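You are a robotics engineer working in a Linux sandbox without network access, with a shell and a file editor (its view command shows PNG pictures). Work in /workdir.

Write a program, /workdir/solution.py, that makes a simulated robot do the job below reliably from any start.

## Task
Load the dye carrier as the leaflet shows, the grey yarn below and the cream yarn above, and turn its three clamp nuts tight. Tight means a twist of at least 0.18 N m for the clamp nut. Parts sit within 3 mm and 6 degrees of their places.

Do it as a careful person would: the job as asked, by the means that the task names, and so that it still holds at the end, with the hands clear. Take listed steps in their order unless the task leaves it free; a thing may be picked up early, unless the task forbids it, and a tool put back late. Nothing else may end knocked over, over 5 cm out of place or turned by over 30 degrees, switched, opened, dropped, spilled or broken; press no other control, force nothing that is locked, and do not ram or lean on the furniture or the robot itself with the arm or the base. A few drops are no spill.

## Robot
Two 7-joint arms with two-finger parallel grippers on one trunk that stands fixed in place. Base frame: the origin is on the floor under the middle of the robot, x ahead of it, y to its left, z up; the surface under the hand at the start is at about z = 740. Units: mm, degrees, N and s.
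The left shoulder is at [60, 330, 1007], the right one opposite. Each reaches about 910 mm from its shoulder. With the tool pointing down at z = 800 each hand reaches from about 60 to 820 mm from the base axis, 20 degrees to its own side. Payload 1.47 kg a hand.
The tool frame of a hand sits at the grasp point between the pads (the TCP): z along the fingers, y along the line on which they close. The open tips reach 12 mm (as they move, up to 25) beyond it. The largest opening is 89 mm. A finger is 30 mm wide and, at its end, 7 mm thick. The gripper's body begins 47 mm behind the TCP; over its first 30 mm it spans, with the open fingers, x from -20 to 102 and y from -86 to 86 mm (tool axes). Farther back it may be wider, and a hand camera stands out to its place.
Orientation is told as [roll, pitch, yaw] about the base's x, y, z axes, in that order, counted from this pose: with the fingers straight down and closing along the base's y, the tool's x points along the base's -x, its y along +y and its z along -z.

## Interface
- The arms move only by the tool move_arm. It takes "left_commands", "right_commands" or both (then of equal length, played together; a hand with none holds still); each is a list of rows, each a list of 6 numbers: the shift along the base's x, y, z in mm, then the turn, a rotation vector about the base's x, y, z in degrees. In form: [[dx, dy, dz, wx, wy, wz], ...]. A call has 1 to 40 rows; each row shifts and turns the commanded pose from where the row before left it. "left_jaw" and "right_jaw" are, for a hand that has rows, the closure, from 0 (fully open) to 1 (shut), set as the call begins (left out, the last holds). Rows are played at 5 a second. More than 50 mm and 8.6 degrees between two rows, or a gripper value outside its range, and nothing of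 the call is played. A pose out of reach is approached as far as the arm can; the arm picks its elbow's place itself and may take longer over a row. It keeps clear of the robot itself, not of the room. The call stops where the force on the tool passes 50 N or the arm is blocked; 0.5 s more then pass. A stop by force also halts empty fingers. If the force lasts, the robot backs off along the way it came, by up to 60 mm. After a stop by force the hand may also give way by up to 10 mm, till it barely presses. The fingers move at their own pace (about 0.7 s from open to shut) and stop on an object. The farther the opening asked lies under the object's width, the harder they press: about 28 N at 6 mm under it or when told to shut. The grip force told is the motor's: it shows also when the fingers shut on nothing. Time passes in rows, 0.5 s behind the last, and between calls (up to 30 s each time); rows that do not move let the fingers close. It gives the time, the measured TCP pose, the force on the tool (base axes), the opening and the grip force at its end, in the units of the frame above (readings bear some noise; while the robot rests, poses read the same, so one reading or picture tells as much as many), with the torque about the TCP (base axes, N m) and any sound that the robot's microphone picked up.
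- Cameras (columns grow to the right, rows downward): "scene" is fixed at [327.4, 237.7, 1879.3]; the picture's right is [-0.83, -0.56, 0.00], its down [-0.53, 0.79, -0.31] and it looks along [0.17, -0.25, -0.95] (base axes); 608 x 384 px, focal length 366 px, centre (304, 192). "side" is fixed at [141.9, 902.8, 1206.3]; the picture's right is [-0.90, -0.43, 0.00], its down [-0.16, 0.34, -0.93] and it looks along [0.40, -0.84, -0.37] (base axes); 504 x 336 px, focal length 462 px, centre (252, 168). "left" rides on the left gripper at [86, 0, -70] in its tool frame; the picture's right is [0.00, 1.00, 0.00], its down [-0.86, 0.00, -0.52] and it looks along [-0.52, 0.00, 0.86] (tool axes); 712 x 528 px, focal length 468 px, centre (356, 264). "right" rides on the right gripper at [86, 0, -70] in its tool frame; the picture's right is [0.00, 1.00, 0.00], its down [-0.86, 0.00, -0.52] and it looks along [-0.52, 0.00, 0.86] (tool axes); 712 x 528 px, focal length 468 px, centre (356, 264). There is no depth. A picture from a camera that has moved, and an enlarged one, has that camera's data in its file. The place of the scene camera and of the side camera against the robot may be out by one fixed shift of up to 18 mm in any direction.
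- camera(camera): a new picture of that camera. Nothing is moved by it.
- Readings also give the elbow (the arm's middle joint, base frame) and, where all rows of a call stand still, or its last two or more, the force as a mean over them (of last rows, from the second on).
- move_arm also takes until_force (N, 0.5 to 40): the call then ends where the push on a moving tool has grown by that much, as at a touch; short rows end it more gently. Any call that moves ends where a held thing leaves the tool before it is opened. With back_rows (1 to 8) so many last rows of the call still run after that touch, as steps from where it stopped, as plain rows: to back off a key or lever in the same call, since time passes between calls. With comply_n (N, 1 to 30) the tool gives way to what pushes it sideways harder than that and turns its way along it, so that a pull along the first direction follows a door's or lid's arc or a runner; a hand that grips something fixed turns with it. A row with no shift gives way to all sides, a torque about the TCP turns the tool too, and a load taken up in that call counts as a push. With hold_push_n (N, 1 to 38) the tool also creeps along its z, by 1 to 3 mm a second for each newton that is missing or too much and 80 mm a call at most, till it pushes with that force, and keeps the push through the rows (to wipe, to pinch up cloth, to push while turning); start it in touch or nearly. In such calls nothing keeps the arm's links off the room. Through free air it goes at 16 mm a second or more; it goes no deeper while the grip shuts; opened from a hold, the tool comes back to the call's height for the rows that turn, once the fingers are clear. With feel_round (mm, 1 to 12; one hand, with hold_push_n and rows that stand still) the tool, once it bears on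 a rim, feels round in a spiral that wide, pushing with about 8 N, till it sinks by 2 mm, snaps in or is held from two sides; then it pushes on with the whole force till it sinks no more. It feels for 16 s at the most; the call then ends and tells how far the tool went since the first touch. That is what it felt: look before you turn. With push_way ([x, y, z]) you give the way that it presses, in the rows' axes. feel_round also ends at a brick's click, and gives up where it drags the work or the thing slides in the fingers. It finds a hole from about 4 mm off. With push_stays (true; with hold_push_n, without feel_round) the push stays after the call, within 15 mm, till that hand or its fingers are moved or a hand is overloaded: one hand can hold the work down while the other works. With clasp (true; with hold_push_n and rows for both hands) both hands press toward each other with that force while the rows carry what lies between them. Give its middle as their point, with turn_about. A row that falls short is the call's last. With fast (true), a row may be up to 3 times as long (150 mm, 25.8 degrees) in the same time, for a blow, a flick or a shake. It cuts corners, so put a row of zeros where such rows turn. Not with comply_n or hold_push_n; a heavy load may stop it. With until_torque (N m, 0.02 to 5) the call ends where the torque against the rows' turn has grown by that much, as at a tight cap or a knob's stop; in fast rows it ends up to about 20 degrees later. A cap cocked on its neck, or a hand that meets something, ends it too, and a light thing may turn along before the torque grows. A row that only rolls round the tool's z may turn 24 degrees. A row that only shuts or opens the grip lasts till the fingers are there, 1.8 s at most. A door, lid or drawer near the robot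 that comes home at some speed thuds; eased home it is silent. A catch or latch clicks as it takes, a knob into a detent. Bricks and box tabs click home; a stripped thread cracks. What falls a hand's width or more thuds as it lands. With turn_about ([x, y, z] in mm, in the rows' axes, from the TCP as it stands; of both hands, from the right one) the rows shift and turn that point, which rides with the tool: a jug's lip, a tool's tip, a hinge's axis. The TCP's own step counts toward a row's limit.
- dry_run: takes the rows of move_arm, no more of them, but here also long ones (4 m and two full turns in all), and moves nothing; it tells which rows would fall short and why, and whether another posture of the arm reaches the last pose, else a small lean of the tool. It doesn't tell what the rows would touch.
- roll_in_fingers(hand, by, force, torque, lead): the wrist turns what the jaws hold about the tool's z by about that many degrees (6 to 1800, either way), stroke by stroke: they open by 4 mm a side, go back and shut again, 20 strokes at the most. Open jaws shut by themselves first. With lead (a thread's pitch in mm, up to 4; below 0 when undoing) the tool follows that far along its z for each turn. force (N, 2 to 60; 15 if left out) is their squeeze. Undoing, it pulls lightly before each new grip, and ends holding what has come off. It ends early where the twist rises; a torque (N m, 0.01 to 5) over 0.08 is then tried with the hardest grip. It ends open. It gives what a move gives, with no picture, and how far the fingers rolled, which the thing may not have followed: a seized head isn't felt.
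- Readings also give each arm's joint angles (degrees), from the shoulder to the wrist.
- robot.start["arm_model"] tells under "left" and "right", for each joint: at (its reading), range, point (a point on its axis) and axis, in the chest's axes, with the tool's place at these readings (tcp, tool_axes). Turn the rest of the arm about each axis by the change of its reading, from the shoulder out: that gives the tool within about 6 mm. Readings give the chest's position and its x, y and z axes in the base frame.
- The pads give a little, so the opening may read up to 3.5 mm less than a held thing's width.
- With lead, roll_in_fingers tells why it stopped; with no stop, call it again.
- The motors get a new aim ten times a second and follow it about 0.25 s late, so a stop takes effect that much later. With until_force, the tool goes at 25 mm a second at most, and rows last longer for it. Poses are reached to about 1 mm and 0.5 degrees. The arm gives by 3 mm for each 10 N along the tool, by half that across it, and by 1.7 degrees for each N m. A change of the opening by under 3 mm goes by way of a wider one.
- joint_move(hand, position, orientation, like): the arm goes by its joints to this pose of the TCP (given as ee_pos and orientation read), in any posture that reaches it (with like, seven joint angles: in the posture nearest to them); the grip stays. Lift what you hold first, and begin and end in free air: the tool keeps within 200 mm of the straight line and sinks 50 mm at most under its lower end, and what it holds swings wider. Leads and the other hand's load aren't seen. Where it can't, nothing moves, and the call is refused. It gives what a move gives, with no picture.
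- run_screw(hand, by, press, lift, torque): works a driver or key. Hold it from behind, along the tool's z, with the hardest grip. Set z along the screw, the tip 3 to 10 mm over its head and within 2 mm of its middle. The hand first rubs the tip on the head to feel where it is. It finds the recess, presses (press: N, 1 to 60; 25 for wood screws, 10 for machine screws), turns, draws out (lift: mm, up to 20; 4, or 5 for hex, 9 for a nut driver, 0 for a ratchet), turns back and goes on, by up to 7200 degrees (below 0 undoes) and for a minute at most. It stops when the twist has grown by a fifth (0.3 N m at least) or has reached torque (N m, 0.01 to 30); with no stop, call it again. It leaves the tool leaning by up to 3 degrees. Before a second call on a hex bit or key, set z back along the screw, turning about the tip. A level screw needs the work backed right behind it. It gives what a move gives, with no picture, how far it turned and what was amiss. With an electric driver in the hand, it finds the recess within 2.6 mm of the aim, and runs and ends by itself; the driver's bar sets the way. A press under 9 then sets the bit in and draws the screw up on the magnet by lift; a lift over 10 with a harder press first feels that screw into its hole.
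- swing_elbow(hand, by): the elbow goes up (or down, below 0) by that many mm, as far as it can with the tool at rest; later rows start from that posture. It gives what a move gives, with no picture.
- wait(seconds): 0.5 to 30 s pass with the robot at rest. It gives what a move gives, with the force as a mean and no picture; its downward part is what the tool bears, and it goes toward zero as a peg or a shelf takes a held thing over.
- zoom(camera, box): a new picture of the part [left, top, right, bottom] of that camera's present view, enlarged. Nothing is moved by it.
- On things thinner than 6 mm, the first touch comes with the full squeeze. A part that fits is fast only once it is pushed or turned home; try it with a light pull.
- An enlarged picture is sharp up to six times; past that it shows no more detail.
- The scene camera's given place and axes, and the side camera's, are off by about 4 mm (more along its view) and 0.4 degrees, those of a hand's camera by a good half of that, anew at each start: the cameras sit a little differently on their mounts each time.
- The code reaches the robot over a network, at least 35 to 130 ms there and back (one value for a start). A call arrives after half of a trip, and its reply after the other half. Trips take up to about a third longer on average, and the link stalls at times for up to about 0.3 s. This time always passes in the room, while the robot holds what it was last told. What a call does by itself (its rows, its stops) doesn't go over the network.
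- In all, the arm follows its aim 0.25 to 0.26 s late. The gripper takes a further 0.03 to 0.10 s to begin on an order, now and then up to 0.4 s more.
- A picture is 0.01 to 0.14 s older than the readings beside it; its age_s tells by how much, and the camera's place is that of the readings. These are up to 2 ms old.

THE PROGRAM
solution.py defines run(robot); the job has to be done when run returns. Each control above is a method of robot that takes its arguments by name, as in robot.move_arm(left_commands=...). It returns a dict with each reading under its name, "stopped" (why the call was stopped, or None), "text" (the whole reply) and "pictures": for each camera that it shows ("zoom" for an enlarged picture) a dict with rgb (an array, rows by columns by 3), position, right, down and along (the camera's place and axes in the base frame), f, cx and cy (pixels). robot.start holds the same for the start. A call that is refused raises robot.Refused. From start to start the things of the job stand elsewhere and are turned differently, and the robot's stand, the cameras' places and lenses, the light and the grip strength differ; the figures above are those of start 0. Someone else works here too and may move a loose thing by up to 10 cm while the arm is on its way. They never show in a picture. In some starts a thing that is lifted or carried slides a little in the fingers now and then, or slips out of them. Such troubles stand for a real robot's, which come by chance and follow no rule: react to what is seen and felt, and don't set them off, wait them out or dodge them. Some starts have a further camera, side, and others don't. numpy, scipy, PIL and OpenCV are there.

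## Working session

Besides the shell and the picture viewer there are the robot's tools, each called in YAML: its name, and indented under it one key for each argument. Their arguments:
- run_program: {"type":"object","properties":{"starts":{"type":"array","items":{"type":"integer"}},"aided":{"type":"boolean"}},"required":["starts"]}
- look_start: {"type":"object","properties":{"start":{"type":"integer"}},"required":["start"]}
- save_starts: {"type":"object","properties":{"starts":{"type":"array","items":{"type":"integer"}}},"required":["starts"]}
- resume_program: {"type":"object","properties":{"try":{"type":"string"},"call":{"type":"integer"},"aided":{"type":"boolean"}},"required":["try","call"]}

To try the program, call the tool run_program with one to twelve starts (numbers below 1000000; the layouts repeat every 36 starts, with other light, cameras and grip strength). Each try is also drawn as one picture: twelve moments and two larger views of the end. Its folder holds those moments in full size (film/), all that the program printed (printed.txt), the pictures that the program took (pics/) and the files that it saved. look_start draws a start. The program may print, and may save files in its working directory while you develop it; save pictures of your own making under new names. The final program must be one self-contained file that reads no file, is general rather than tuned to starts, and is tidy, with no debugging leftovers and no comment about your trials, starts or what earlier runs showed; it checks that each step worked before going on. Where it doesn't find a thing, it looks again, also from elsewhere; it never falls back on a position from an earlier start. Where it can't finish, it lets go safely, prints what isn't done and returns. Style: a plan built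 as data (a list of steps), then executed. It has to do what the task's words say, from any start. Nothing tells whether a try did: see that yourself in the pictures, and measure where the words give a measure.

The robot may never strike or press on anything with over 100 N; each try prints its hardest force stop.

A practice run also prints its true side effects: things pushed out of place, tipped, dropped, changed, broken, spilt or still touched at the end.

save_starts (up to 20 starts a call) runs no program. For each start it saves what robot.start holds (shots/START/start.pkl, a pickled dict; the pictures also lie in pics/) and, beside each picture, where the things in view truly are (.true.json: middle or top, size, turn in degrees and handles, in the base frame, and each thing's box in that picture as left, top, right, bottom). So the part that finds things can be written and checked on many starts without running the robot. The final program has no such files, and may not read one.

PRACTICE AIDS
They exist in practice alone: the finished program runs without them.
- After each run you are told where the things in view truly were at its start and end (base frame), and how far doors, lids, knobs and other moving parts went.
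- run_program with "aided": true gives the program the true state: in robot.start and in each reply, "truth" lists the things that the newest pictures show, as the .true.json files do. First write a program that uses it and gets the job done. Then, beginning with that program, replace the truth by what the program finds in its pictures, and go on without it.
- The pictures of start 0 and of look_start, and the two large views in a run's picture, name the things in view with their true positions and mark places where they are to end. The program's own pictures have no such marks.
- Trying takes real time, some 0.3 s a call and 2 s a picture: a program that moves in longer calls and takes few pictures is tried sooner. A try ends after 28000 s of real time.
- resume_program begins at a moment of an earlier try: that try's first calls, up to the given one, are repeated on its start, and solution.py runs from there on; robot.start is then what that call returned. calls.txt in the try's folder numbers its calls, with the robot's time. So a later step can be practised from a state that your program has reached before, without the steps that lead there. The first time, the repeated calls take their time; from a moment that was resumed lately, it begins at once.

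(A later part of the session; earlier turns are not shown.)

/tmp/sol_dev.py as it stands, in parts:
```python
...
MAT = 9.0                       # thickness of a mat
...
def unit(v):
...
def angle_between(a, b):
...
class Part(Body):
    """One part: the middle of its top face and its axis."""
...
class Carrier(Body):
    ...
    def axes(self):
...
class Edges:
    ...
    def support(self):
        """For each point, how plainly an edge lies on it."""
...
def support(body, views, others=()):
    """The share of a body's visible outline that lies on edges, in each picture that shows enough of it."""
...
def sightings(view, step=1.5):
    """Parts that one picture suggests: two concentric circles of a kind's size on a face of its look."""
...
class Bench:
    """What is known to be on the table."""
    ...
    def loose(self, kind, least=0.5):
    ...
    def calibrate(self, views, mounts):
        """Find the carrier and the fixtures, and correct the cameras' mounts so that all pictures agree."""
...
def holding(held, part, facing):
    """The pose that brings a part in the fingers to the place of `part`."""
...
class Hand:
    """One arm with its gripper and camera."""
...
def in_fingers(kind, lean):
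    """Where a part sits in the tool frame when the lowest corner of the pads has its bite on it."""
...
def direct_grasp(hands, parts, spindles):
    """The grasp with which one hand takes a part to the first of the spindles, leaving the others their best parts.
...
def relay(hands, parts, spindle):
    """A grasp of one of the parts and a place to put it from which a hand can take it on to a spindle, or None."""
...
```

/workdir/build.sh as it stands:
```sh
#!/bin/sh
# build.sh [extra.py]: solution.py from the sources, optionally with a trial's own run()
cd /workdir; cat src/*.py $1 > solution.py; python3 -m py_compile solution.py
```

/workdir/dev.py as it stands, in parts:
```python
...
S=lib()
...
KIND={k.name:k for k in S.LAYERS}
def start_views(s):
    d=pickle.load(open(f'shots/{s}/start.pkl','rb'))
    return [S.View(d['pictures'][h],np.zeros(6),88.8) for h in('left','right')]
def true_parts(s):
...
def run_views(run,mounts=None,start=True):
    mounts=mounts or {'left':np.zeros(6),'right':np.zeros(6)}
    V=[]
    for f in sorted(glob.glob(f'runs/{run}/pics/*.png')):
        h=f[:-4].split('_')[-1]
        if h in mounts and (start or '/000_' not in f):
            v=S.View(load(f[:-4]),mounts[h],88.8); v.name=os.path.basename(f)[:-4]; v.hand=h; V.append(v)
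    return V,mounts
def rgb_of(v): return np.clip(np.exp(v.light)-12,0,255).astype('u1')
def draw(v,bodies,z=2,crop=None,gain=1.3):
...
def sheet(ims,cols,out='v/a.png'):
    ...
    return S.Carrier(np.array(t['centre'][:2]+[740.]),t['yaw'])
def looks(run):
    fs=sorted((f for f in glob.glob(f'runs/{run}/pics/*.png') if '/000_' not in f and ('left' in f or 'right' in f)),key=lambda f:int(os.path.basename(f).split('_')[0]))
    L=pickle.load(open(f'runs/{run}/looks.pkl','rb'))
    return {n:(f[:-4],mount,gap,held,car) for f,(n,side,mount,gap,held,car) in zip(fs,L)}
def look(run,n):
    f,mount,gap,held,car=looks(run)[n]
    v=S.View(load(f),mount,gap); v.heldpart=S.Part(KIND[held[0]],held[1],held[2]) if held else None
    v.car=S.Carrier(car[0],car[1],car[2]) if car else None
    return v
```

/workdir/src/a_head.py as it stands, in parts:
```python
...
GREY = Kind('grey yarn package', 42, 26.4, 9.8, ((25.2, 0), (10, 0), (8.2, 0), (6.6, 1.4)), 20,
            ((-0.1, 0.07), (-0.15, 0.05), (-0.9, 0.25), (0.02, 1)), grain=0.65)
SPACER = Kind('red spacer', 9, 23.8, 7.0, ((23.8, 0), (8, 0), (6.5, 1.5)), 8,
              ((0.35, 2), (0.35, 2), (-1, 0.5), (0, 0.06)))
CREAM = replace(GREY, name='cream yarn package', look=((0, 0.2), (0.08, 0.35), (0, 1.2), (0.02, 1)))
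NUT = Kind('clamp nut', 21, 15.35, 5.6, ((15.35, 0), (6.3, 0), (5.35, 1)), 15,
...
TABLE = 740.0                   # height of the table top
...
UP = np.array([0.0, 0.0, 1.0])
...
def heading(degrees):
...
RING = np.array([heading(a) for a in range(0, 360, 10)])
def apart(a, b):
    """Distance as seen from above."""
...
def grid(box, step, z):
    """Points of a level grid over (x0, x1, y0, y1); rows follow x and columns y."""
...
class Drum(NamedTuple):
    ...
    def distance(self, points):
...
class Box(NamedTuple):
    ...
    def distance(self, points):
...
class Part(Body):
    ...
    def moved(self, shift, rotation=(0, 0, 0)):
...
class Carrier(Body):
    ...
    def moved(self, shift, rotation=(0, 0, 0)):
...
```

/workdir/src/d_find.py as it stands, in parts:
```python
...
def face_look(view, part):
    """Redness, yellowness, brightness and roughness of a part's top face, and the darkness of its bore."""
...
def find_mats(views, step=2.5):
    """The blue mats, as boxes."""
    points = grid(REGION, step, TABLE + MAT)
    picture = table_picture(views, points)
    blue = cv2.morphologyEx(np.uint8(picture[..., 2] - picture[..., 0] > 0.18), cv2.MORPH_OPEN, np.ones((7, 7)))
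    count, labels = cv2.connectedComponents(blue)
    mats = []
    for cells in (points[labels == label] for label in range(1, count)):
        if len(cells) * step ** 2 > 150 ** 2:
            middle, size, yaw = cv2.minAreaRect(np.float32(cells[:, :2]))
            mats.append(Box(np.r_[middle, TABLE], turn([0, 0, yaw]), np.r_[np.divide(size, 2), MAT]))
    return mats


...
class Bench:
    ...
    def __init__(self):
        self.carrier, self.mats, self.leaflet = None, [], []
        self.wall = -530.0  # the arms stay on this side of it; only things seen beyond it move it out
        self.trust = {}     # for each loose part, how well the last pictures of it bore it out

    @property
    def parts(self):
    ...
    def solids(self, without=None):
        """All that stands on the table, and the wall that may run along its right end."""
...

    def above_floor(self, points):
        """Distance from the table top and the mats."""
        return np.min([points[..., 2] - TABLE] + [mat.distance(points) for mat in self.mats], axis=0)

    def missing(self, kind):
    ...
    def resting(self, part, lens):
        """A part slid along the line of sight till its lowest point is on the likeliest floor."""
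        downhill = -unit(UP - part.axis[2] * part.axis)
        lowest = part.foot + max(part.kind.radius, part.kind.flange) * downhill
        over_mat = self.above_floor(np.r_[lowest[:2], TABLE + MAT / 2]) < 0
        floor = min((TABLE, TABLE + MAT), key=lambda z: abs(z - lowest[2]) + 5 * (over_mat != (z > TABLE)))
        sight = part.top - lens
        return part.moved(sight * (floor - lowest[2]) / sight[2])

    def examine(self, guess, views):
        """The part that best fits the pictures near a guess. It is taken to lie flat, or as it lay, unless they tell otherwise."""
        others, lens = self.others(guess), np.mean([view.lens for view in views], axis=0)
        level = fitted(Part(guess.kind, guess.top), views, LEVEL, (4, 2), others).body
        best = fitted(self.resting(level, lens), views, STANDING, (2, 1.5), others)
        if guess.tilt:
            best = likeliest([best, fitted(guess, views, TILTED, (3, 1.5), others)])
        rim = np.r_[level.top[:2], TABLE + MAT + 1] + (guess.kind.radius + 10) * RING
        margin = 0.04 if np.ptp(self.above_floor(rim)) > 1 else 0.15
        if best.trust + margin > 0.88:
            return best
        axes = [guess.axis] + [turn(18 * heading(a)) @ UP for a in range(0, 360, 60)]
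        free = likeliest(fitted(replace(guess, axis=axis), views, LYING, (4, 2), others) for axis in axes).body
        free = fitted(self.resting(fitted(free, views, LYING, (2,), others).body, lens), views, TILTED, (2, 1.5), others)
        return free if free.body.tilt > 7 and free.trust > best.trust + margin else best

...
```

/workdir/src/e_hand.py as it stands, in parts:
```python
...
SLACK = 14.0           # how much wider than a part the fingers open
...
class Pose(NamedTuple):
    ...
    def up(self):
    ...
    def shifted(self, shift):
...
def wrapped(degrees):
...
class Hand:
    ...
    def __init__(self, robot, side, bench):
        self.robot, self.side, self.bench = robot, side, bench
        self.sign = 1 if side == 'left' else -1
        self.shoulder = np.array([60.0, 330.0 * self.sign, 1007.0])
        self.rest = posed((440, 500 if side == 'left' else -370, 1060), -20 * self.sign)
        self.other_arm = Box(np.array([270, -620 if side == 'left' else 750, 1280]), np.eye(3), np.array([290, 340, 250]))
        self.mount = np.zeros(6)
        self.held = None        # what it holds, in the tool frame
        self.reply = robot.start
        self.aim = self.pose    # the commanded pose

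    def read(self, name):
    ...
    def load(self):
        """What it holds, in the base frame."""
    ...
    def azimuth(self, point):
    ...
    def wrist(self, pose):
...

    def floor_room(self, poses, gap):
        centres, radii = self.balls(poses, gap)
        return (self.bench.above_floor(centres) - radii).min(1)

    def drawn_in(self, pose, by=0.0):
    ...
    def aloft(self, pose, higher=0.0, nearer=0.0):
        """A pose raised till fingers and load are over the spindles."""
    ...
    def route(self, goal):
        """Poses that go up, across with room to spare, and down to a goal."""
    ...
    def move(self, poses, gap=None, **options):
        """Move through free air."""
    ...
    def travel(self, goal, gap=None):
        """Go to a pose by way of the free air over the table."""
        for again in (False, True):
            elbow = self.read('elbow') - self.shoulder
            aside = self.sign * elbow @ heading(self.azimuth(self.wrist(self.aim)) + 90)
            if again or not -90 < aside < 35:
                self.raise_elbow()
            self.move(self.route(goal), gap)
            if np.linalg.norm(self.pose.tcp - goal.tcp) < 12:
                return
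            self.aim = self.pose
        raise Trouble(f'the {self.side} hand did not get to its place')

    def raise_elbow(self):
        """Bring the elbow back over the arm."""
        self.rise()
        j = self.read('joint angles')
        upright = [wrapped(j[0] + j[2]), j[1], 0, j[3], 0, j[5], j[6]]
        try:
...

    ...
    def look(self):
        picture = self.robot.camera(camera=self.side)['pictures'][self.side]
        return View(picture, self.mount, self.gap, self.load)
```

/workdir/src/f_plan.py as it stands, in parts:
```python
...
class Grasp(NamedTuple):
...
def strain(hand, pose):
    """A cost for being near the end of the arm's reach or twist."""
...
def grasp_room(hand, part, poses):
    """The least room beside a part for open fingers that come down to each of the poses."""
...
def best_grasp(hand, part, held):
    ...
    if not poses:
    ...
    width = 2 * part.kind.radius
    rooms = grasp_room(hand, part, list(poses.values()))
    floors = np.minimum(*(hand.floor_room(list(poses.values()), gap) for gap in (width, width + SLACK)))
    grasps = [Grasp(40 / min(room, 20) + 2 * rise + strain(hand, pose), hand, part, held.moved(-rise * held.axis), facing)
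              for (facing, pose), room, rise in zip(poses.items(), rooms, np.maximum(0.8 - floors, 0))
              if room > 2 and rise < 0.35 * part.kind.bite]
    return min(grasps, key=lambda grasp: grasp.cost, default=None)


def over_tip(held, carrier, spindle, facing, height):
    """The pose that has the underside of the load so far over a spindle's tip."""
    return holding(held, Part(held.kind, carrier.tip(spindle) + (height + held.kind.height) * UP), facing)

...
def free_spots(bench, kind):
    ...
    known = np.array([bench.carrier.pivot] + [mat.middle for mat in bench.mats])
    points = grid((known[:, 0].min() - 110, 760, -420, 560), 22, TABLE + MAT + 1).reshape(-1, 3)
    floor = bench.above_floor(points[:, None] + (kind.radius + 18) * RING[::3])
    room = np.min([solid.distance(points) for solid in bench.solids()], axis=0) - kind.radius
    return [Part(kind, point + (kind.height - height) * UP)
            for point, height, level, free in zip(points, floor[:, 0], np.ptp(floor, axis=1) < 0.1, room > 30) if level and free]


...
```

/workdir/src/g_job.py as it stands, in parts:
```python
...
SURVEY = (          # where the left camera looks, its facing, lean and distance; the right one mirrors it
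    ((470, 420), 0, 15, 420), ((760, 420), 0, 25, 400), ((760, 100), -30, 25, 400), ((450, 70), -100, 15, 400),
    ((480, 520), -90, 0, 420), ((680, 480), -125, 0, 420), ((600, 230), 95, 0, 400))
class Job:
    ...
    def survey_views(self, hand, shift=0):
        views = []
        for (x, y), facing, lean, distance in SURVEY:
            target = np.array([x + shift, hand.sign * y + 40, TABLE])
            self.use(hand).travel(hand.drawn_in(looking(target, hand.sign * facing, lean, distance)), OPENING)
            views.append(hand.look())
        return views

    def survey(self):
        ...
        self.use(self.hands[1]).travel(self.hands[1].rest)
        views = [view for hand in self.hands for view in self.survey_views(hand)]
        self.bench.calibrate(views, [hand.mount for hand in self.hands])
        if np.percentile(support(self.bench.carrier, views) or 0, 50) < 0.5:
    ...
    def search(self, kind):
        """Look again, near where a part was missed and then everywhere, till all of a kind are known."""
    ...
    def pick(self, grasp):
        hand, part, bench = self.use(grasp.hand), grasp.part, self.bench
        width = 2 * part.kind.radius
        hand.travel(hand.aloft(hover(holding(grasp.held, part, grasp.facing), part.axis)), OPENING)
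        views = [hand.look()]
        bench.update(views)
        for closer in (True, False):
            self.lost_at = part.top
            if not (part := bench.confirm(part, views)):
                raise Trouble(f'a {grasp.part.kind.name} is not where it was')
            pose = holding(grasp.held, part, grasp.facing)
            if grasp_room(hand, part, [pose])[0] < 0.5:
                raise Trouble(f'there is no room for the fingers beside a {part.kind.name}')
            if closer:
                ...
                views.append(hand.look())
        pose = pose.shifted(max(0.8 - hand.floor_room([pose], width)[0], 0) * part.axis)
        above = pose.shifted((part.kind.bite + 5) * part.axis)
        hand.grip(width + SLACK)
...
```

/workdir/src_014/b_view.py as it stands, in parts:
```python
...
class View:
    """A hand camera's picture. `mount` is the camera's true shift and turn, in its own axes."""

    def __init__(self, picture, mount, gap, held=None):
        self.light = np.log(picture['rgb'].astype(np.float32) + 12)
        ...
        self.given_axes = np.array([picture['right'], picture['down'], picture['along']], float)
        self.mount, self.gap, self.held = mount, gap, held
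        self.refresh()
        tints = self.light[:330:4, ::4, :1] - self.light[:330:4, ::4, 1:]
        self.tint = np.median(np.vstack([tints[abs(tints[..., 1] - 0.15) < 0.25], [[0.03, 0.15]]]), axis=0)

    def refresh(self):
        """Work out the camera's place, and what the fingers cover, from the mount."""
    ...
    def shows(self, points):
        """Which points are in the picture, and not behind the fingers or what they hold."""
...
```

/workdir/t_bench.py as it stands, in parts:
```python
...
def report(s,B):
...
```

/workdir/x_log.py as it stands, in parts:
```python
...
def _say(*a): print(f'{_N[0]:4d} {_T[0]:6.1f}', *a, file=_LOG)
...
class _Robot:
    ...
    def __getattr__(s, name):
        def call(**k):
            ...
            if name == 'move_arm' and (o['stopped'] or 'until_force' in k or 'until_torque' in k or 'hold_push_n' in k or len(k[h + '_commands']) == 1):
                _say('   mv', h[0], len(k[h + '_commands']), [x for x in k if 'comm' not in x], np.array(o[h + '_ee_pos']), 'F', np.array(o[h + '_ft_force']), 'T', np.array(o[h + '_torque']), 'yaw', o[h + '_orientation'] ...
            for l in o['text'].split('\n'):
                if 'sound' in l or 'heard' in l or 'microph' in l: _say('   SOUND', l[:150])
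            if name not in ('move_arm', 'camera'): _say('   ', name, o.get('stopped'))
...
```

```bash
cd /workdir && export W=170; for s in 3 6 8 11 12 14; do echo == $s; grep -B3 "  tight " runs/018_start$s/log.txt | grep -v '^--' | sed 's/  */ /g' | awk '/mv/{match($0,/T \[[^]]*\]/); t=substr($0,RSTART,RLENGTH); match($0,/F \[[^]]*\]/); printf "%s %s | ", substr($0,RSTART,RLENGTH), t} /tight/{print $NF}'; done; grep -c "feel_round" runs/018_*/log.txt; grep -h "comply_n.*changed" runs/018_*/log.txt | sed 's/  */ /g' | cut -c1-130 | head -20
```

```text
== 3
F [-1.6 0.6 0.2] T [-0.03 -0.07 0.31] | F [-3.2 0.7 0.9] T [-0.02 0. 0.38] | F [-1.6 -1.7 -0.2] T [-0.08 -0.07 0.46] | True
F [ 3.8 -1.3 0.4] T [0.07 0.06 0.27] | F [ 3.4 -0.2 1.9] T [0.04 0.02 0.26] | F [ 3.6 -0.3 0.2] T [-0.03 0.05 0.35] | True
F [ 0.8 -0.8 0.4] T [ 0.05 -0.02 0.22] | F [-1.6 0.7 0.1] T [-0.1 -0.21 0.29] | F [ 0.9 -1. -0.1] T [-0.04 -0.27 0.39] | True
== 6
F [-1.4 0.3 0.8] T [ 0.01 -0.13 0.24] | F [-3. -0.7 1. ] T [-0.06 0. 0.35] | F [-3.4 -0.6 0.4] T [ 0.03 -0.04 0.41] | True
F [-1.1 0.1 -0.1] T [0.05 0.02 0.26] | F [ 0.8 -0.5 0.6] T [0.01 0.09 0.32] | F [ 0.5 -1.5 1. ] T [-0.05 -0.07 0.41] | True
F [-1.6 1.9 0.4] T [-0.04 -0.04 0.27] | F [-2.6 2.2 0.4] T [-0.03 -0.07 0.3 ] | F [-2.1 2.7 0.9] T [-0.03 -0.01 0.38] | True
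== 8
F [-0.3 0. 0.3] T [-0.01 0.04 0.31] | F [-2.3 1.3 -0.7] T [0.03 0.01 0.29] | F [-3.4 0.7 -0.6] T [ 0.03 -0.11 0.29] | True
F [-1.3 -1.5 1.3] T [-0.02 0.09 0.34] | F [-2.5 -1.8 2.1] T [-0.07 0.03 0.35] | F [-0.4 -0.9 1.6] T [-0.09 -0.03 0.5 ] | True
F [ 1.5 1.5 -0.5] T [-0.02 0. 0.23] | F [2.5 2.5 0.6] T [-0.03 0.07 0.32] | F [2.8 2.3 0.1] T [0.03 0.03 0.37] | True
== 11
F [-2.7 -1.2 0. ] T [0. 0.02 0.29] | F [-1.9 -3.4 0.1] T [-0.07 0.02 0.34] | F [-0.2 -1.7 -0.2] T [-0.03 -0.03 0.31] | True
F [-4.3 -1.9 3. ] T [-0.04 0.02 0.26] | F [-2.2 -1.6 0.9] T [-0.03 0. 0.33] | F [-3.1 -1.8 0.4] T [0. 0.06 0.39] | True
F [-1.5 0. 3. ] T [ 0. -0.07 0.3 ] | F [-3.7 -0.7 3.9] T [-0.02 -0.02 0.35] | F [-1. 1.1 3.2] T [ 0. -0.12 0.43] | True
== 12
F [-0.2 0.6 -0.5] T [-0.04 -0.01 0.25] | F [ 0.3 -0.2 0. ] T [-0.01 -0.03 0.28] | F [-0.3 -1. 0.6] T [-0.02 0.01 0.36] | True
F [2.8 0. 2.2] T [ 0.03 -0.06 0.2 ] | F [2.5 0.2 1.8] T [-0.04 -0.01 0.36] | F [2.7 1.5 1.7] T [-0.01 -0.08 0.45] | True
F [-0.3 0.2 -1.1] T [0.03 0.01 0.23] | F [ 1.3 -1.3 -3. ] T [-0.01 0.18 0.28] | F [ 2.4 1. -2.2] T [-0.06 0.05 0.39] | True
== 14
F [ 1.9 0.7 -1.6] T [-0.04 -0.1 0.27] | F [ 0.9 0.2 -0.4] T [-0.04 -0.03 0.35] | F [1. 2.3 1.1] T [0.03 0.04 0.26] | True
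F [ 2.3 -1.9 0.3] T [-0.02 0.01 0.28] | F [ 2.4 -1.3 1. ] T [ 0.02 -0.05 0.32] | F [ 2.6 -0.7 1.6] T [0. 0.02 0.41] | True
F [-2.4 1.7 1.7] T [-0.02 -0.04 0.28] | F [-3. 0.7 1.6] T [0.03 0.04 0.33] | F [-1.2 -1.7 0.3] T [-0.01 0. 0.31] | True
runs/018_start10/log.txt:1
runs/018_start11/log.txt:5
runs/018_start12/log.txt:3
runs/018_start13/log.txt:5
runs/018_start14/log.txt:3
runs/018_start17/log.txt:0
runs/018_start3/log.txt:3
runs/018_start5/log.txt:0
runs/018_start6/log.txt:4
runs/018_start7/log.txt:0
runs/018_start8/log.txt:3
runs/018_start9/log.txt:0
 152 333.8 mv l 22 ['until_force', 'comply_n'] [444. 181. 923.1] F [ 0.5 0.4 -0.4] T [ 0.01 0.04 -0.01] yaw 135.0 gap 53.7 27.9 th
 236 497.9 mv l 13 ['until_force', 'comply_n'] [451.7 173.8 886.8] F [-1.5 0.6 -0.1] T [0. 0.06 0. ] yaw 165.3 gap 47.0 26.9 the f
 209 426.2 mv r 13 ['until_force', 'comply_n'] [ 691.5 -131. 888.8] F [-1. -0.2 0.9] T [-0.04 0.03 0.01] yaw -165.1 gap 46.4 28.4 
 236 469.9 mv r 13 ['until_force', 'comply_n'] [633.5 -68.6 899.8] F [ 0.4 -0.2 -0.5] T [0.02 0.03 0.02] yaw -150.0 gap 46.9 27.4 
 260 513.1 mv r 13 ['until_force', 'comply_n'] [573.3 -8.4 889.1] F [-1.4 -0.4 0.8] T [ 0.01 0.06 -0.02] yaw -149.6 gap 46.3 27.4 
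 210 460.5 mv r 13 ['until_force', 'comply_n'] [636.2 -12.8 888.5] F [ 0.2 0.9 -1.9] T [ 0.04 -0.01 0.01] yaw -150.1 gap 46.8 27.1
```

```bash
cd /workdir && cp -r src src_018 && python3 - <<'E'
import re
def sub(f,a,b,n=1):
    s=open(f).read(); assert s.count(a)>=1,(f,a); open(f,'w').write(s.replace(a,b) if n==0 else s.replace(a,b,n))
sub('src/b_view.py','''    """A hand camera's picture. `mount` is the camera's true shift and turn, in its own axes."""

    def __init__(self, picture, mount, gap, held=None):''','''    """A hand camera's picture. `mount` is the camera's true shift and turn, in its own axes, `tint` its colour cast."""

    def __init__(self, picture, mount, tint, gap, held=None):''')
sub('src/b_view.py','''        self.mount, self.gap, self.held = mount, gap, held
        self.refresh()
        tints = self.light[:330:4, ::4, :1] - self.light[:330:4, ::4, 1:]
        self.tint = np.median(np.vstack([tints[abs(tints[..., 1] - 0.15) < 0.25], [[0.03, 0.15]]]), axis=0)
''','''        self.mount, self.tint, self.gap, self.held = mount, tint, gap, held
        self.refresh()

    def table_tint(self):
        """Red over green and red over blue of the grey that fills most of a picture from high up."""
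        tints = self.light[:330:4, ::4, :1] - self.light[:330:4, ::4, 1:]
        return np.median(np.vstack([tints[abs(tints[..., 1] - 0.15) < 0.25], [[0.03, 0.15]]]), axis=0)
''')
sub('src/e_hand.py','''        self.mount = np.zeros(6)
''','''        self.mount, self.tint = np.zeros(6), np.zeros(2)
''')
sub('src/e_hand.py','View(picture, self.mount, self.gap, self.load)','View(picture, self.mount, self.tint, self.gap, self.load)')
sub('src/g_job.py','''        views = [view for hand in self.hands for view in self.survey_views(hand)]
''','''        views = []
        for hand in self.hands:
            views += self.survey_views(hand)
            hand.tint[:] = np.median([view.table_tint() for view in views[-len(SURVEY):]], axis=0)
''')
sub('src/d_find.py','picture[..., 2] - picture[..., 0] > 0.18','picture[..., 2] - picture[..., 0] > 0.12')
sub('src/d_find.py','np.r_[np.divide(size, 2), MAT]','np.r_[np.add(size, step) / 2, MAT]')
# dev tools
sub('dev.py',"S.View(d['pictures'][h],np.zeros(6),88.8)","S.View(d['pictures'][h],np.zeros(6),np.array([.03,.15]),88.8)")
sub('dev.py',"v=S.View(load(f[:-4]),mounts[h],88.8); v.name=os.path.basename(f)[:-4]; v.hand=h; V.append(v)\n","v=S.View(load(f[:-4]),mounts[h],None,88.8); v.name=os.path.basename(f)[:-4]; v.hand=h; V.append(v)\n            if len(V)==14 and not start: break\n    for h in mounts:\n        t=np.median([v.table_tint() for v in V if v.hand==h],axis=0)\n        for v in V:\n            if v.hand==h: v.tint=t\n")
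sub('dev.py',"v=S.View(load(f),mount,gap);","v=S.View(load(f),mount,tints(run)[f.split('_')[-1]],gap);")
sub('dev.py',"def look(run,n):","""import functools
@functools.lru_cache(None)
def tints(run):
    return {v.hand:v.tint for v in run_views(run,start=False)[0]}
def look(run,n):""")
sub('dev.py',"def looks(run):","import functools\n@functools.lru_cache(None)\ndef looks(run):")
E
cat > t_conf.py <<'E'
from dev import *
import sys,re,collections
R=collections.defaultdict(list)
for run in sorted(glob.glob('runs/01[78]_*')):
    run=run[5:]
    lines=open(f'runs/{run}/log.txt').read().split('\n')
    L=looks(run); last=None
    for i,l in enumerate(lines):
        m=re.search(r'(confirm|on_spindle) (steel|grey |red s|cream|clamp)\[([^\]]*)\](\[([^\]]*)\])?',l)
        if ' pick G' in l: last=re.search(r'(left|right) (steel|grey |red s|cream|clamp)\[([^\]]*)\](\[([^\]]*)\])?',l)
        if 'confirm None' in l and '0.08' not in l: m=last
        if not m: continue
        n=int(l.split()[0]); n=max(k for k in L if k<=n)
        kind=[k for k in S.LAYERS if k.name[:5]==m.group(2)][0]
        part=S.Part(kind,np.array(m.group(3).split(),float))
        if m.group(5): part.axis=S.unit(np.array(m.group(5).split(),float))
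        v=look(run,n)
        if v.shows(part.top): R[kind.name,'on_spindle' in l].append(S.face_look(v,part))
for (k,o),a in sorted(R.items()):
    a=np.array(a); print(k,'spindle' if o else 'table',len(a),KIND[k].look)
    for j,nm in enumerate(('red','yellow','bright','rough','bore')): print('    ',nm,np.percentile(a[:,j],[0,2,50,98,100]).round(3).tolist())
E
OMP_NUM_THREADS=1 python3 t_conf.py
```

```text
clamp nut table 64 ((-0.1, 0.1), (-0.2, 0.08), (-1.5, -0.2), (0, 0.04))
     red [-0.007, -0.006, 0.005, 0.017, 0.018]
     yellow [-0.084, -0.08, -0.055, -0.03, -0.022]
     bright [-0.74, -0.721, -0.491, -0.285, -0.241]
     rough [0.005, 0.006, 0.008, 0.011, 0.011]
     bore [0.24, 0.307, 0.532, 0.752, 0.799]
clamp nut spindle 81 ((-0.1, 0.1), (-0.2, 0.08), (-1.5, -0.2), (0, 0.04))
     red [-0.018, -0.014, 0.003, 0.019, 0.021]
     yellow [-0.087, -0.083, -0.048, -0.022, -0.016]
     bright [-0.94, -0.934, -0.769, -0.373, -0.332]
     rough [0.007, 0.007, 0.01, 0.012, 0.013]
     bore [0.196, 0.22, 0.336, 0.81, 0.899]
cream yarn package table 60 ((0, 0.2), (0.08, 0.35), (0, 1.2), (0.02, 1))
     red [0.029, 0.049, 0.067, 0.085, 0.088]
     yellow [0.084, 0.114, 0.168, 0.198, 0.211]
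     bright [-0.151, -0.119, 0.231, 0.491, 0.635]
     rough [0.062, 0.064, 0.158, 0.248, 0.257]
     bore [0.728, 0.759, 1.199, 1.467, 1.52]
cream yarn package spindle 30 ((0, 0.2), (0.08, 0.35), (0, 1.2), (0.02, 1))
     red [0.058, 0.059, 0.067, 0.08, 0.086]
     yellow [0.142, 0.142, 0.166, 0.193, 0.206]
     bright [-0.103, -0.097, 0.067, 0.242, 0.242]
     rough [0.093, 0.098, 0.169, 0.263, 0.27]
     bore [-0.021, -0.005, 0.079, 0.382, 0.432]
grey yarn package table 61 ((-0.1, 0.07), (-0.15, 0.05), (-0.9, 0.25), (0.02, 1))
     red [-0.006, -0.004, 0.009, 0.017, 0.018]
     yellow [-0.061, -0.056, -0.029, -0.015, -0.006]
     bright [-0.559, -0.535, -0.31, -0.157, -0.088]
     rough [0.059, 0.065, 0.134, 0.213, 0.223]
     bore [0.461, 0.489, 0.706, 1.011, 1.104]
grey yarn package spindle 30 ((-0.1, 0.07), (-0.15, 0.05), (-0.9, 0.25), (0.02, 1))
     red [-0.007, -0.006, 0.006, 0.012, 0.012]
     yellow [-0.056, -0.055, -0.032, -0.015, -0.013]
     bright [-0.509, -0.503, -0.446, -0.284, -0.278]
     rough [0.058, 0.064, 0.103, 0.173, 0.176]
     bore [-0.116, -0.05, 0.153, 0.24, 0.267]
red spacer table 64 ((0.35, 2), (0.35, 2), (-1, 0.5), (0, 0.06))
     red [0.579, 0.587, 0.661, 0.749, 0.759]
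     yellow [0.587, 0.595, 0.682, 0.801, 0.817]
     bright [-0.567, -0.554, -0.217, 0.033, 0.065]
     rough [0.006, 0.006, 0.008, 0.014, 0.017]
     bore [0.19, 0.262, 0.613, 1.007, 1.079]
red spacer spindle 30 ((0.35, 2), (0.35, 2), (-1, 0.5), (0, 0.06))
     red [0.499, 0.523, 0.615, 0.743, 0.745]
     yellow [0.493, 0.511, 0.641, 0.801, 0.804]
     bright [-0.623, -0.542, -0.342, -0.139, -0.078]
     rough [0.014, 0.015, 0.018, 0.031, 0.035]
     bore [0.022, 0.046, 0.161, 0.302, 0.322]
steel seat table 118 ((-0.1, 0.1), (-0.25, 0.1), (-0.45, 2), (0, 0.06))
     red [-0.044, -0.042, 0.002, 0.018, 0.028]
     yellow [-0.148, -0.137, -0.033, 0.004, 0.018]
     bright [-0.219, -0.077, 0.227, 0.706, 0.747]
     rough [0.002, 0.005, 0.007, 0.016, 0.032]
     bore [0.651, 0.817, 1.111, 1.431, 1.695]
steel seat spindle 36 ((-0.1, 0.1), (-0.25, 0.1), (-0.45, 2), (0, 0.06))
     red [-0.033, -0.031, 0.002, 0.022, 0.03]
     yellow [-0.156, -0.114, -0.031, 0.003, 0.016]
     bright [-0.245, -0.241, -0.133, 0.626, 0.698]
     rough [0.005, 0.01, 0.018, 0.028, 0.031]
     bore [0.182, 0.196, 0.299, 1.167, 1.199]
```

```bash
cd /workdir && cat > ed.py <<'E'
def sub(f,a,b):
    s=open('src/'+f).read(); assert s.count(a)==1,(f,a,s.count(a)); open('src/'+f,'w').write(s.replace(a,b))
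E
python3 - <<'E'
from ed import sub
sub('a_head.py',"(-0.9, 0.25), (0.02, 1)), grain=0.65)","(-0.9, 0.25), (0.02, 1)), grain=0.65)")
sub('a_head.py',"look=((0, 0.2), (0.08, 0.35), (0, 1.2), (0.02, 1))","look=((0, 0.2), (0.06, 0.35), (-0.25, 1.2), (0.02, 1))")
sub('a_head.py',"(-0.2, 0.08), (-1.5, -0.2), (0, 0.04))","(-0.2, 0.06), (-1.5, -0.15), (0, 0.04))")
sub('d_find.py','''        self.trust = {}     # for each loose part, how well the last pictures of it bore it out
''','''        self.trust = {}     # for each loose part, how well the last pictures of it bore it out
        self.tried = []     # place and facing of each grasp so far
''')
sub('d_find.py','''    def above_floor(self, points):
        """Distance from the table top and the mats."""
        return np.min([points[..., 2] - TABLE] + [mat.distance(points) for mat in self.mats], axis=0)
''','''    def above_floor(self, points, margin=0.0):
        """Distance from the table top and from the mats, taken as wider by a margin."""
        mats = [mat._replace(half=mat.half + [margin, margin, 0]) for mat in self.mats]
        return np.min([points[..., 2] - TABLE] + [mat.distance(points) for mat in mats], axis=0)
''')
sub('e_hand.py','''    def floor_room(self, poses, gap):
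        centres, radii = self.balls(poses, gap)
        return (self.bench.above_floor(centres) - radii).min(1)
''','''    def floor_lift(self, poses, width, margin=0.0):
        """For each pose, how far the fingers must stay above it to close on a width without scraping the floor."""
        balls = [self.balls(poses, gap) for gap in (width, width + SLACK)]
        low = [(radii + 0.8 + self.bench.floor(centres, radii + margin) - centres[..., 2]).max(1) for centres, radii in balls]
        return np.maximum(np.max(low, axis=0), 0)
''')
sub('d_find.py','''    def above_floor(self, points, margin=0.0):
        """Distance from the table top and from the mats, taken as wider by a margin."""
        mats = [mat._replace(half=mat.half + [margin, margin, 0]) for mat in self.mats]
        return np.min([points[..., 2] - TABLE] + [mat.distance(points) for mat in mats], axis=0)
''','''    def floor(self, points, radius=0.0):
        """Height of the table top, or of a mat, under points or within a radius of them."""
        level = points * [1, 1, 0] + TABLE * UP
        return TABLE + MAT * np.any([level[..., 2] < 0] + [mat.distance(level) < radius for mat in self.mats], axis=0)
''')
sub('d_find.py','''        over_mat = self.above_floor(np.r_[lowest[:2], TABLE + MAT / 2]) < 0
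        floor = min((TABLE, TABLE + MAT), key=lambda z: abs(z - lowest[2]) + 5 * (over_mat != (z > TABLE)))
''','''        floor = min((TABLE, TABLE + MAT), key=lambda z: abs(z - lowest[2]) + 5 * (z != self.floor(lowest)))
''')
sub('d_find.py','''        rim = np.r_[level.top[:2], TABLE + MAT + 1] + (guess.kind.radius + 10) * RING
        margin = 0.04 if np.ptp(self.above_floor(rim)) > 1 else 0.15
''','''        margin = 0.04 if np.ptp(self.floor(level.top + (guess.kind.radius + 9) * RING)) else 0.15
''')
sub('f_plan.py','''    width = 2 * part.kind.radius
    rooms = grasp_room(hand, part, list(poses.values()))
    floors = np.minimum(*(hand.floor_room(list(poses.values()), gap) for gap in (width, width + SLACK)))
    grasps = [Grasp(40 / min(room, 20) + 2 * rise + strain(hand, pose), hand, part, held.moved(-rise * held.axis), facing)
              for (facing, pose), room, rise in zip(poses.items(), rooms, np.maximum(0.8 - floors, 0))
              if room > 2 and rise < 0.35 * part.kind.bite]
    return min(grasps, key=lambda grasp: grasp.cost, default=None)
''','''    rooms = grasp_room(hand, part, list(poses.values()))
    lifts = np.transpose([hand.floor_lift(list(poses.values()), 2 * part.kind.radius, margin) for margin in (0, 3, 7)])
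    tried = [facing for place, facing in hand.bench.tried if apart(place, part.top) < 15]
    grasps = []
    for (facing, pose), room, lift in zip(poses.items(), rooms, lifts):
        if room > 2 and lift[0] < part.kind.bite - 3:
            repeats = sum(abs(wrapped(2 * (facing - before))) < 50 for before in tried)
            cost = 40 / min(room, 20) + lift[0] ** 2 / 3 + lift.mean() + 12 * repeats + strain(hand, pose)
            grasps.append(Grasp(cost, hand, part, held.moved(-lift[0] * held.axis), facing))
    return min(grasps, key=lambda grasp: grasp.cost, default=None)
''')
sub('f_plan.py','''    points = grid((known[:, 0].min() - 110, 760, -420, 560), 22, TABLE + MAT + 1).reshape(-1, 3)
    floor = bench.above_floor(points[:, None] + (kind.radius + 18) * RING[::3])
    room = np.min([solid.distance(points) for solid in bench.solids()], axis=0) - kind.radius
    return [Part(kind, point + (kind.height - height) * UP)
            for point, height, level, free in zip(points, floor[:, 0], np.ptp(floor, axis=1) < 0.1, room > 30) if level and free]
''','''    points = grid((known[:, 0].min() - 110, 760, -420, 560), 22, TABLE + MAT).reshape(-1, 3)
    floors = bench.floor(points[:, None] + (kind.radius + 18) * RING[::3])
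    rooms = np.min([solid.distance(points) for solid in bench.solids()], axis=0) - kind.radius
    return [Part(kind, np.r_[point[:2], floor[0] + kind.height])
            for point, floor, room in zip(points, floors, rooms) if not np.ptp(floor) and room > 30]
''')
sub('g_job.py',"        pose = pose.shifted(max(0.8 - hand.floor_room([pose], width)[0], 0) * part.axis)\n",
 "        pose = pose.shifted(min(hand.floor_lift([pose], width)[0], 2) * part.axis)\n")
sub('g_job.py',"""        width = 2 * part.kind.radius
        hand.travel(""","""        width = 2 * part.kind.radius
        bench.tried.append((part.top, grasp.facing))
        hand.travel(""")
sub('e_hand.py','''        """Go to a pose by way of the free air over the table."""
        for again in (False, True):
            elbow = self.read('elbow') - self.shoulder
            aside = self.sign * elbow @ heading(self.azimuth(self.wrist(self.aim)) + 90)
            if again or not -90 < aside < 35:
                self.raise_elbow()
            self.move(self.route(goal), gap)
''','''        """Go to a pose by way of the free air over the table; near the wall in stages, watching the elbow."""
        for again in (False, True):
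            if again or self.elbow_has_drifted():
                self.raise_elbow()
            path = self.route(goal)
            while path:
                count = max(next((i for i, pose in enumerate(path) if pose.tcp[1] < self.bench.wall + 360), len(path)), 4)
                self.move(path[:count], gap)
                path = path[count:]
                if path and self.aloft(self.aim).tcp[2] < self.aim.tcp[2] + 1 and self.elbow_has_drifted():
                    self.raise_elbow()
''')
sub('e_hand.py','''    def raise_elbow(self):
''','''    def elbow_has_drifted(self):
        """Whether the elbow stands well aside of the upright plane through shoulder and wrist."""
        elbow = self.read('elbow')
        outward = self.sign * (elbow - self.shoulder) @ heading(self.azimuth(self.wrist(self.aim)) + 90)
        return not -90 < outward < (20 if elbow[1] < self.bench.wall + 260 else 40)

    def raise_elbow(self):
''')
E
grep -n "above_floor\|floor_room" src/*.py t_plan.py; cat t_plan.py
```

```text
from dev import *
import time,sys
def bench_from_truth(s):
    d=pickle.load(open(f'shots/{s}/start.pkl','rb'))
    B=S.Bench(); B.carrier=true_carrier(s)
    v=S.View(d['pictures']['scene'],np.zeros(6),88.); v.free[:]=2; v.free[:4]=v.free[-4:]=0; v.free[:,:4]=v.free[:,-4:]=0
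    B.mats=S.find_mats([v]); B.leaflet=S.find_leaflet([v])
    for p,t in true_parts(s):
        if t:
            m=min(B.mats,key=lambda m:m.distance(p.top)) if B.mats else None
            if m:
                l=(p.top-m.middle)@m.axes; k=np.argmax((abs(l)-m.half)[:2]); out=m.axes[:,k]*np.sign(l[k])
                ax=np.cos(np.radians(t))*S.UP+np.sin(np.radians(t))*out; p=S.Part(p.kind,p.middle+ax*p.kind.height/2,ax)
        else: p=S.Part(p.kind,np.r_[p.top[:2],(740 if p.foot[2]<744 else 749)+p.kind.height])
        B.trust[p]=.9
    B.mats=[m._replace(half=m.half-[14,14,0]) for m in B.mats]
    B.wall=min([-530]+[p.top[1]-95 for p in B.parts])
    return B,[S.Hand(types.SimpleNamespace(start=d),h,B) for h in('left','right')]
if __name__=='__main__':
  for s in map(int,sys.argv[1:]):
    B,H=bench_from_truth(s); out=[]; t0=time.time()
    for layer,kind in enumerate(S.LAYERS):
        for sp in range(3):
            g=S.direct_grasp(H,B.loose(kind),sp); pre=''
            lean=lambda g:round(S.angle_between(g.held.axis,-S.UP))
            if not g:
                r=S.relay(H,B.loose(kind),sp)
                if not r: out.append('FAIL'); B.carrier.loads[sp]+=1; continue
                del B.trust[r[0].part]; B.trust[r[1]]=.9; pre=f'{r[0].hand.side[0]}{lean(r[0])}>'
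                g=S.direct_grasp(H,B.loose(kind),sp)
            room=S.grasp_room(g.hand,g.part,[S.holding(g.held,g.part,g.facing)])[0]
            out.append(f'{pre}{g.hand.side[0]}{lean(g)}'+(f'!{room:.0f}' if room<5 else '')+(f'({S.turning_arc(g.hand,g.held,sp)[1]:.0f})' if kind is S.NUT else '')); del B.trust[g.part]; B.carrier.loads[sp]+=1
    print(s,f'{time.time()-t0:.0f}s m{len(B.mats)}l{len(B.leaflet)}',' '.join(out),flush=True)
```

```bash
cd /workdir && python3 - <<'E'
from ed import sub
sub('g_job.py','''            if grasp_room(hand, part, [pose])[0] < 0.5:
''','''            lift = hand.floor_lift([pose], width)[0]
            if grasp_room(hand, part, [pose])[0] < 0.5 or lift > 3:
''')
sub('g_job.py',"        pose = pose.shifted(min(hand.floor_lift([pose], width)[0], 2) * part.axis)\n","        pose = pose.shifted(lift * part.axis)\n")
E
cat > t_plan2.py <<'E'
from t_bench import *
def surveyed(run):
    V,M=run_views(run,start=False); B=S.Bench(); B.calibrate(V,list(M.values()))
    s=int(run.split('start')[1])
    d=pickle.load(open(f'shots/{s%36}/start.pkl','rb'))
    return s,B,[S.Hand(types.SimpleNamespace(start=d),h,B) for h in('left','right')]
if __name__=='__main__':
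  for run in sys.argv[1:]:
    s,B,H=surveyed(run); report(s,B); out=[]
    for layer,kind in enumerate(S.LAYERS):
        for sp in range(3):
            g=S.direct_grasp(H,B.loose(kind),list(range(sp,3))); pre=''
            lean=lambda g:round(S.angle_between(g.held.axis,-S.UP))
            if not g:
                r=S.relay(H,B.loose(kind),sp)
                if not r: out.append('FAIL'); B.carrier.loads[sp]+=1; continue
                del B.trust[r[0].part]; B.trust[r[1]]=.9; pre=f'{r[0].hand.side[0]}{lean(r[0])}>'
                g=S.direct_grasp(H,[r[1]],[sp])
            pose=S.holding(g.held,g.part,g.facing)
            room=S.grasp_room(g.hand,g.part,[pose])[0]; lift=np.linalg.norm(S.in_fingers(kind,lean(g)).top-g.held.top)
            near=[m for m in (3,7) if g.hand.floor_lift([pose],2*kind.radius,m)[0]>2]
            out.append(f'{pre}{g.hand.side[0]}{lean(g)}'+(f'!{room:.0f}' if room<5 else '')+(f'^{lift:.0f}' if lift>1 else '')+(f'm{near[0]}' if near else '')); del B.trust[g.part]; B.carrier.loads[sp]+=1
    print('   ',[tuple((m.half[:2]*2).round().tolist()) for m in B.mats],' '.join(out),flush=True)
E
export OMP_NUM_THREADS=1; (python3 t_plan2.py 014_start0 014_start2 017_start1 017_start4 018_start{3,5,6,7,8,9} > /tmp/a.txt 2>&1 &) ; python3 t_plan2.py 018_start{10,11,12,13,14,17} 010_start24 010_start33 012_start15 012_start16 > /tmp/b.txt 2>&1; sleep 15; cat /tmp/a.txt /tmp/b.txt | sed 's/  */ /g'
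```

```text
Still running in the background as job /tmp/bash_jobs.1000/4513aab60899 (pid 4692).
```

```bash
cat /tmp/a.txt /tmp/b.txt | sed 's/  */ /g'; top -bn1 | head -12
```

```text
0 max [1.16 1.39 0.55 0.6 ] mean [ 0.5 -0.87 0.33] trust [0.74 0.78 0.78] car [ 0.9 -0.53 -0. ] 0.1 []
 [(242.0, 285.0), (293.0, 203.0)] r8 r0 l32 r0 r0 l0 r0 r0 r0 l0 l0 l8 l0 r8 r0
2 max [0.75 0.57 0.5 0.1 ] mean [-0.12 0.09 0.27] trust [0.79 0.8 0.81] car [-0.07 -0.28 -0. ] 0.1 []
 [(292.0, 202.0), (242.0, 282.0)] r32 r40!2 l0 l0 l0 l0 r0 r16 l0 l0 l0 l0 r0 r8 l8
1 max [0.81 0.56 0.5 0.1 ] mean [-0.32 0.06 0.31] trust [0.78 0.8 0.8 ] car [-0.42 0.35 -0. ] -0.0 []
 [(203.0, 293.0), (242.0, 280.0)] r0 r8 l0 l16 l8 l0 r0 r8 l0 r0 l0 l0 r16 r0 r24
4 max [1.53 1.97 1.07 0.4 ] mean [-0.81 1.19 0.28] trust [0.73 0.76 0.79] car [-0.66 1.04 -0. ] -0.1 []
 [(240.0, 280.0), (293.0, 203.0)] r0 r0 l0 l0 r0 l0 r0 r0 l0 l0 r0 l0 r0 r24m3 r8
3 max [1.3 1.52 0.54 0.9 ] mean [-0.76 0.57 0.31] trust [0.73 0.74 0.78] car [-0.18 0.48 -0. ] -0.2 ['MISS cream yarn package[324. 224. 787.]', 'MISS clamp nut[ 351. -245. 767.5]']
Traceback (most recent call last):
 File "/workdir/t_plan2.py", line 12, in <module>
 g=S.direct_grasp(H,B.loose(kind),list(range(sp,3))); pre=''
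 File "/tmp/sol_dev.py", line 1143, in direct_grasp
 held = in_fingers(parts[0].kind, lean)
 ~~~~~^^^
IndexError: list index out of range
10 max [0.69 0.57 0.5 0.5 ] mean [0.16 0.01 0.33] trust [0.77 0.79 0.8 ] car [-0.57 0.57 -0. ] -0.3 []
 [(203.0, 293.0), (240.0, 280.0)] r32 l0 l0 r0 l0 l16 r8 r0 r16 l0 l0 l16 r0 r0 l24
11 max [0.81 0.76 0.5 0.6 ] mean [0.3 0.17 0.3 ] trust [0.73 0.77 0.78] car [-0.06 0.87 -0. ] -0.6 []
 [(242.0, 280.0), (202.0, 293.0)] l0 l0 r0 l0 l32 l0 r8 l0 r0 l0 l0 r0 r0 r0 l0
12 max [1.14 1.45 0.5 1.1 ] mean [-0.55 0.66 0.26] trust [0.8 0.81 0.81] car [-0.73 0.32 -0. ] 0.2 []
 [(200.0, 290.0), (242.0, 283.0)] r0 l0 r0 l0 l0 l0 r0 l32 r0 r0 l0 r8 r0 r0 l0
13 max [0.65 1.58 0.5 1. ] mean [-0.01 0.97 0.34] trust [0.71 0.77 0.78] car [ 0.51 0.31 -0. ] -0.2 []
 [(243.0, 282.0), (202.0, 292.0)] r0 r0 r0 r0 l16 l0 r0 r0 r8 r0 l16 l0 r0 r0 r8
14 max [1.34 0.86 0.5 0. ] mean [-0.25 -0.23 0.3 ] trust [0.76 0.77 0.78] car [-0.32 -0.18 -0. ] 0.3 []
 [(292.0, 205.0), (282.0, 242.0)] r0 r0 r0 r0 l0 l0 r8 r0 r0 r0 r0 l0 r0 r0 r0
17 max [1.54 0.66 0.5 1.1 ] mean [-0.89 -0.3 0.3 ] trust [0.74 0.75 0.77] car [-0.35 -0.2 -0. ] -0.3 []
 [(292.0, 202.0), (242.0, 282.0)] r0 r8 l8 r0 l0 l0 r0 l0 l8 r0 l0 l0 l0 l0 l0
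24 max [0.82 1.5 0.5 0.1 ] mean [ 0.12 -0.88 0.24] trust [0.77 0.77 0.79] car [-0.57 -0.43 -0. ] -0.1 []
 [(205.0, 293.0), (283.0, 244.0)] r32 r40 r0 l24 l0 l0 l8 r8 r0 l24 l0 l0 l8 r8 r0
33 max [1.12 1.13 0.8 0.7 ] mean [ 0.41 -0.61 0.24] trust [0.76 0.8 0.81] car [ 0.03 -0.12 -0. ] 0.3 []
 [(292.0, 203.0), (283.0, 244.0)] r32 l0 r0 l32 l0 l0 l24 l0 r0 r24 l0 l0 r32 r16 r0
top - 21:33:48 up  4:21,  0 users,  load average: 0.97, 1.25, 1.11
Tasks: 74 total, 2 running, 72 sleep, 0 d-sleep, 0 stopped, 0 zombie
%Cpu(s): 51.2 us,  0.0 sy,  0.0 ni, 46.5 id,  2.3 wa,  0.0 hi,  0.0 si,  0.0 st 
MiB Mem :   3991.8 total,   3240.6 free,    487.1 used,    491.7 buff/cache     
MiB Swap:      0.0 total,      0.0 free,      0.0 used.   3504.6 avail Mem 

  PID USER      PR  NI    VIRT    RES    SHR S  %CPU  %MEM     TIME+ COMMAND
 4698 agent     20   0  550872 177832  51588 R  98.0   4.4   9:44.71 python3.13
 3898 root      20   0       0      0      0 I   4.9   0.0   0:16.27 kdamond.0
    1 root      10 -10   68244  13576   9976 S   0.0   0.3   1:21.09 process_a+
    2 root      20   0       0      0      0 S   0.0   0.0   0:00.10 kthreadd
    3 root      20   0       0      0      0 S   0.0   0.0   0:00.00 pool_work+
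```

```bash
cd /workdir && grep -h calibrated runs/018_*/log.txt | sed 's/  */ /g' | sed 's/.*car\[/car[/' | cut -c1-80; export OMP_NUM_THREADS=1; cat > t_miss.py <<'E'
from t_bench import *
run=sys.argv[1]; s=int(run.split('start')[1])
V,M=run_views(run,start=False); B=S.Bench(); B.calibrate(V,list(M.values())); report(s,B)
ims=[]
for q,t in true_parts(s):
    if not any(p.kind is q.kind and S.apart(p.middle,q.middle)<15 for p in B.parts):
        print(q.kind.name,q.top,t)
        for v in V:
            if v.shows(q.top):
                print('  ',v.name,np.array(S.face_look(v,q)),[(round(float(sc),2),p.kind.name) for sc,p in S.sightings(v) if S.apart(p.top,q.top)<25],np.array(S.support(q,[v])))
                ims.append(draw(v,[],3,(q.top,130)))
sheet(ims,6)
E
python3 t_miss.py 018_start3
```

```text
car[580.42 72.58 740. ]79.74 15 2 1 -535.0512600118064 [0.78 0.8 0.85 0.85 0.86 
car[449.94 174.88 740. ]173.36 15 2 1 -530.0 [0.83 0.79 0.82 0.81 0.83 0.77 0.82
car[501.27 38.32 740. ]91.22 15 2 1 -558.7686725508062 [0.88 0.87 0.87 0.91 0.88
car[631.51 -69.69 740. ]133.84 15 2 1 -530.9457721703511 [0.86 0.87 0.84 0.72 0.
car[563.68 -80.18 740. ]103.32 15 2 1 -675.0068796193088 [0.85 0.85 0.76 0.79 0.
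car[595.64 128.81 740. ]84.69 15 2 1 -530.0 [0.85 0.82 0.81 0.86 0.84 0.76 0.8 0
car[505.82 55.47 740. ]139.82 13 2 1 -581.7244785915348 [0.81 0.79 0.8 0.8 0.88 
car[609.76 -6.94 740. ]10.36 15 1 1 -663.7007984814901 [0.88 0.89 0.84 0.84 0.87
car[552.3 -10.34 740. ]178.37 15 2 1 -555.5495762947612 [0.76 0.91 0.83 0.86 0.8
car[686.41 107.12 740. ]121.18 15 2 1 -545.62034162909 [0.87 0.8 0.84 0.85 0.83 
car[506.21 134.96 740. ]11.38 15 2 1 -530.0 [0.81 0.88 0.79 0.88 0.75 0.82 0.88 
car[598.22 70.97 740. ]36.83 15 2 1 -565.9397097347933 [0.8 0.84 0.86 0.73 0.83 
3 max [1.3  1.52 0.54 0.9 ] mean [-0.76  0.57  0.31] trust [0.73 0.74 0.78] car [-0.18  0.48 -0.  ] -0.2 ['MISS cream yarn package[324. 224. 787.]', 'MISS clamp nut[ 351.  -245.   767.5]']
cream yarn package [324. 224. 787.] 11
   015_left [0.07 0.17 0.63 0.06 1.32] [] [0.53]
   023_left [0.06 0.15 0.33 0.06 1.48] [] [0.59]
clamp nut [ 351.  -245.   767.5] 20
   027_right [-0.03 -0.15  0.41  0.06  0.8 ] [(0.89, 'steel seat')] [0.49]
   035_right [-0.01 -0.09 -0.54  0.02  0.34] [(1.32, 'clamp nut')] [0.52]
   043_right [-0.02 -0.15  0.22  0.06  0.49] [] [0.37]
```

```bash
cd /workdir && cat /tmp/b.txt | tail -4 | sed 's/  */ /g'; python3 - <<'E'
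s=open('x_log.py').read()
s=s.replace("            for l in o['text'].split('\\n'):\n","            if o.get('right_elbow') is not None and name != 'camera' and o['right_elbow'][1] < -375: _say('   ELBOW', np.array(o['right_elbow']), np.array(o['right_ee_pos']), np.array(o['right_joint angles']))\n            for l in o['text'].split('\\n'):\n",1)
open('x_log.py','w').write(s)
E
./build.sh x_log.py && python3 undef.py
```

```text
33 max [1.12 1.13 0.8 0.7 ] mean [ 0.41 -0.61 0.24] trust [0.76 0.8 0.81] car [ 0.03 -0.12 -0. ] 0.3 []
 [(292.0, 203.0), (283.0, 244.0)] r32 l0 r0 l32 l0 l0 l24 l0 r0 r24 l0 l0 r32 r16 r0
15 max [1.19 0.84 0.99 1.1 ] mean [0.68 0.01 0.41] trust [0.75 0.76 0.77] car [ 0.79 -0.2 -0. ] -0.3 []
 [(282.0, 243.0), (202.0, 292.0)] r0 l0 l0 r0 l0 l0 r16 r0 r24 l0 l0 r8 r40 r24 l16
unused {'_JOB'}
unused methods []
```

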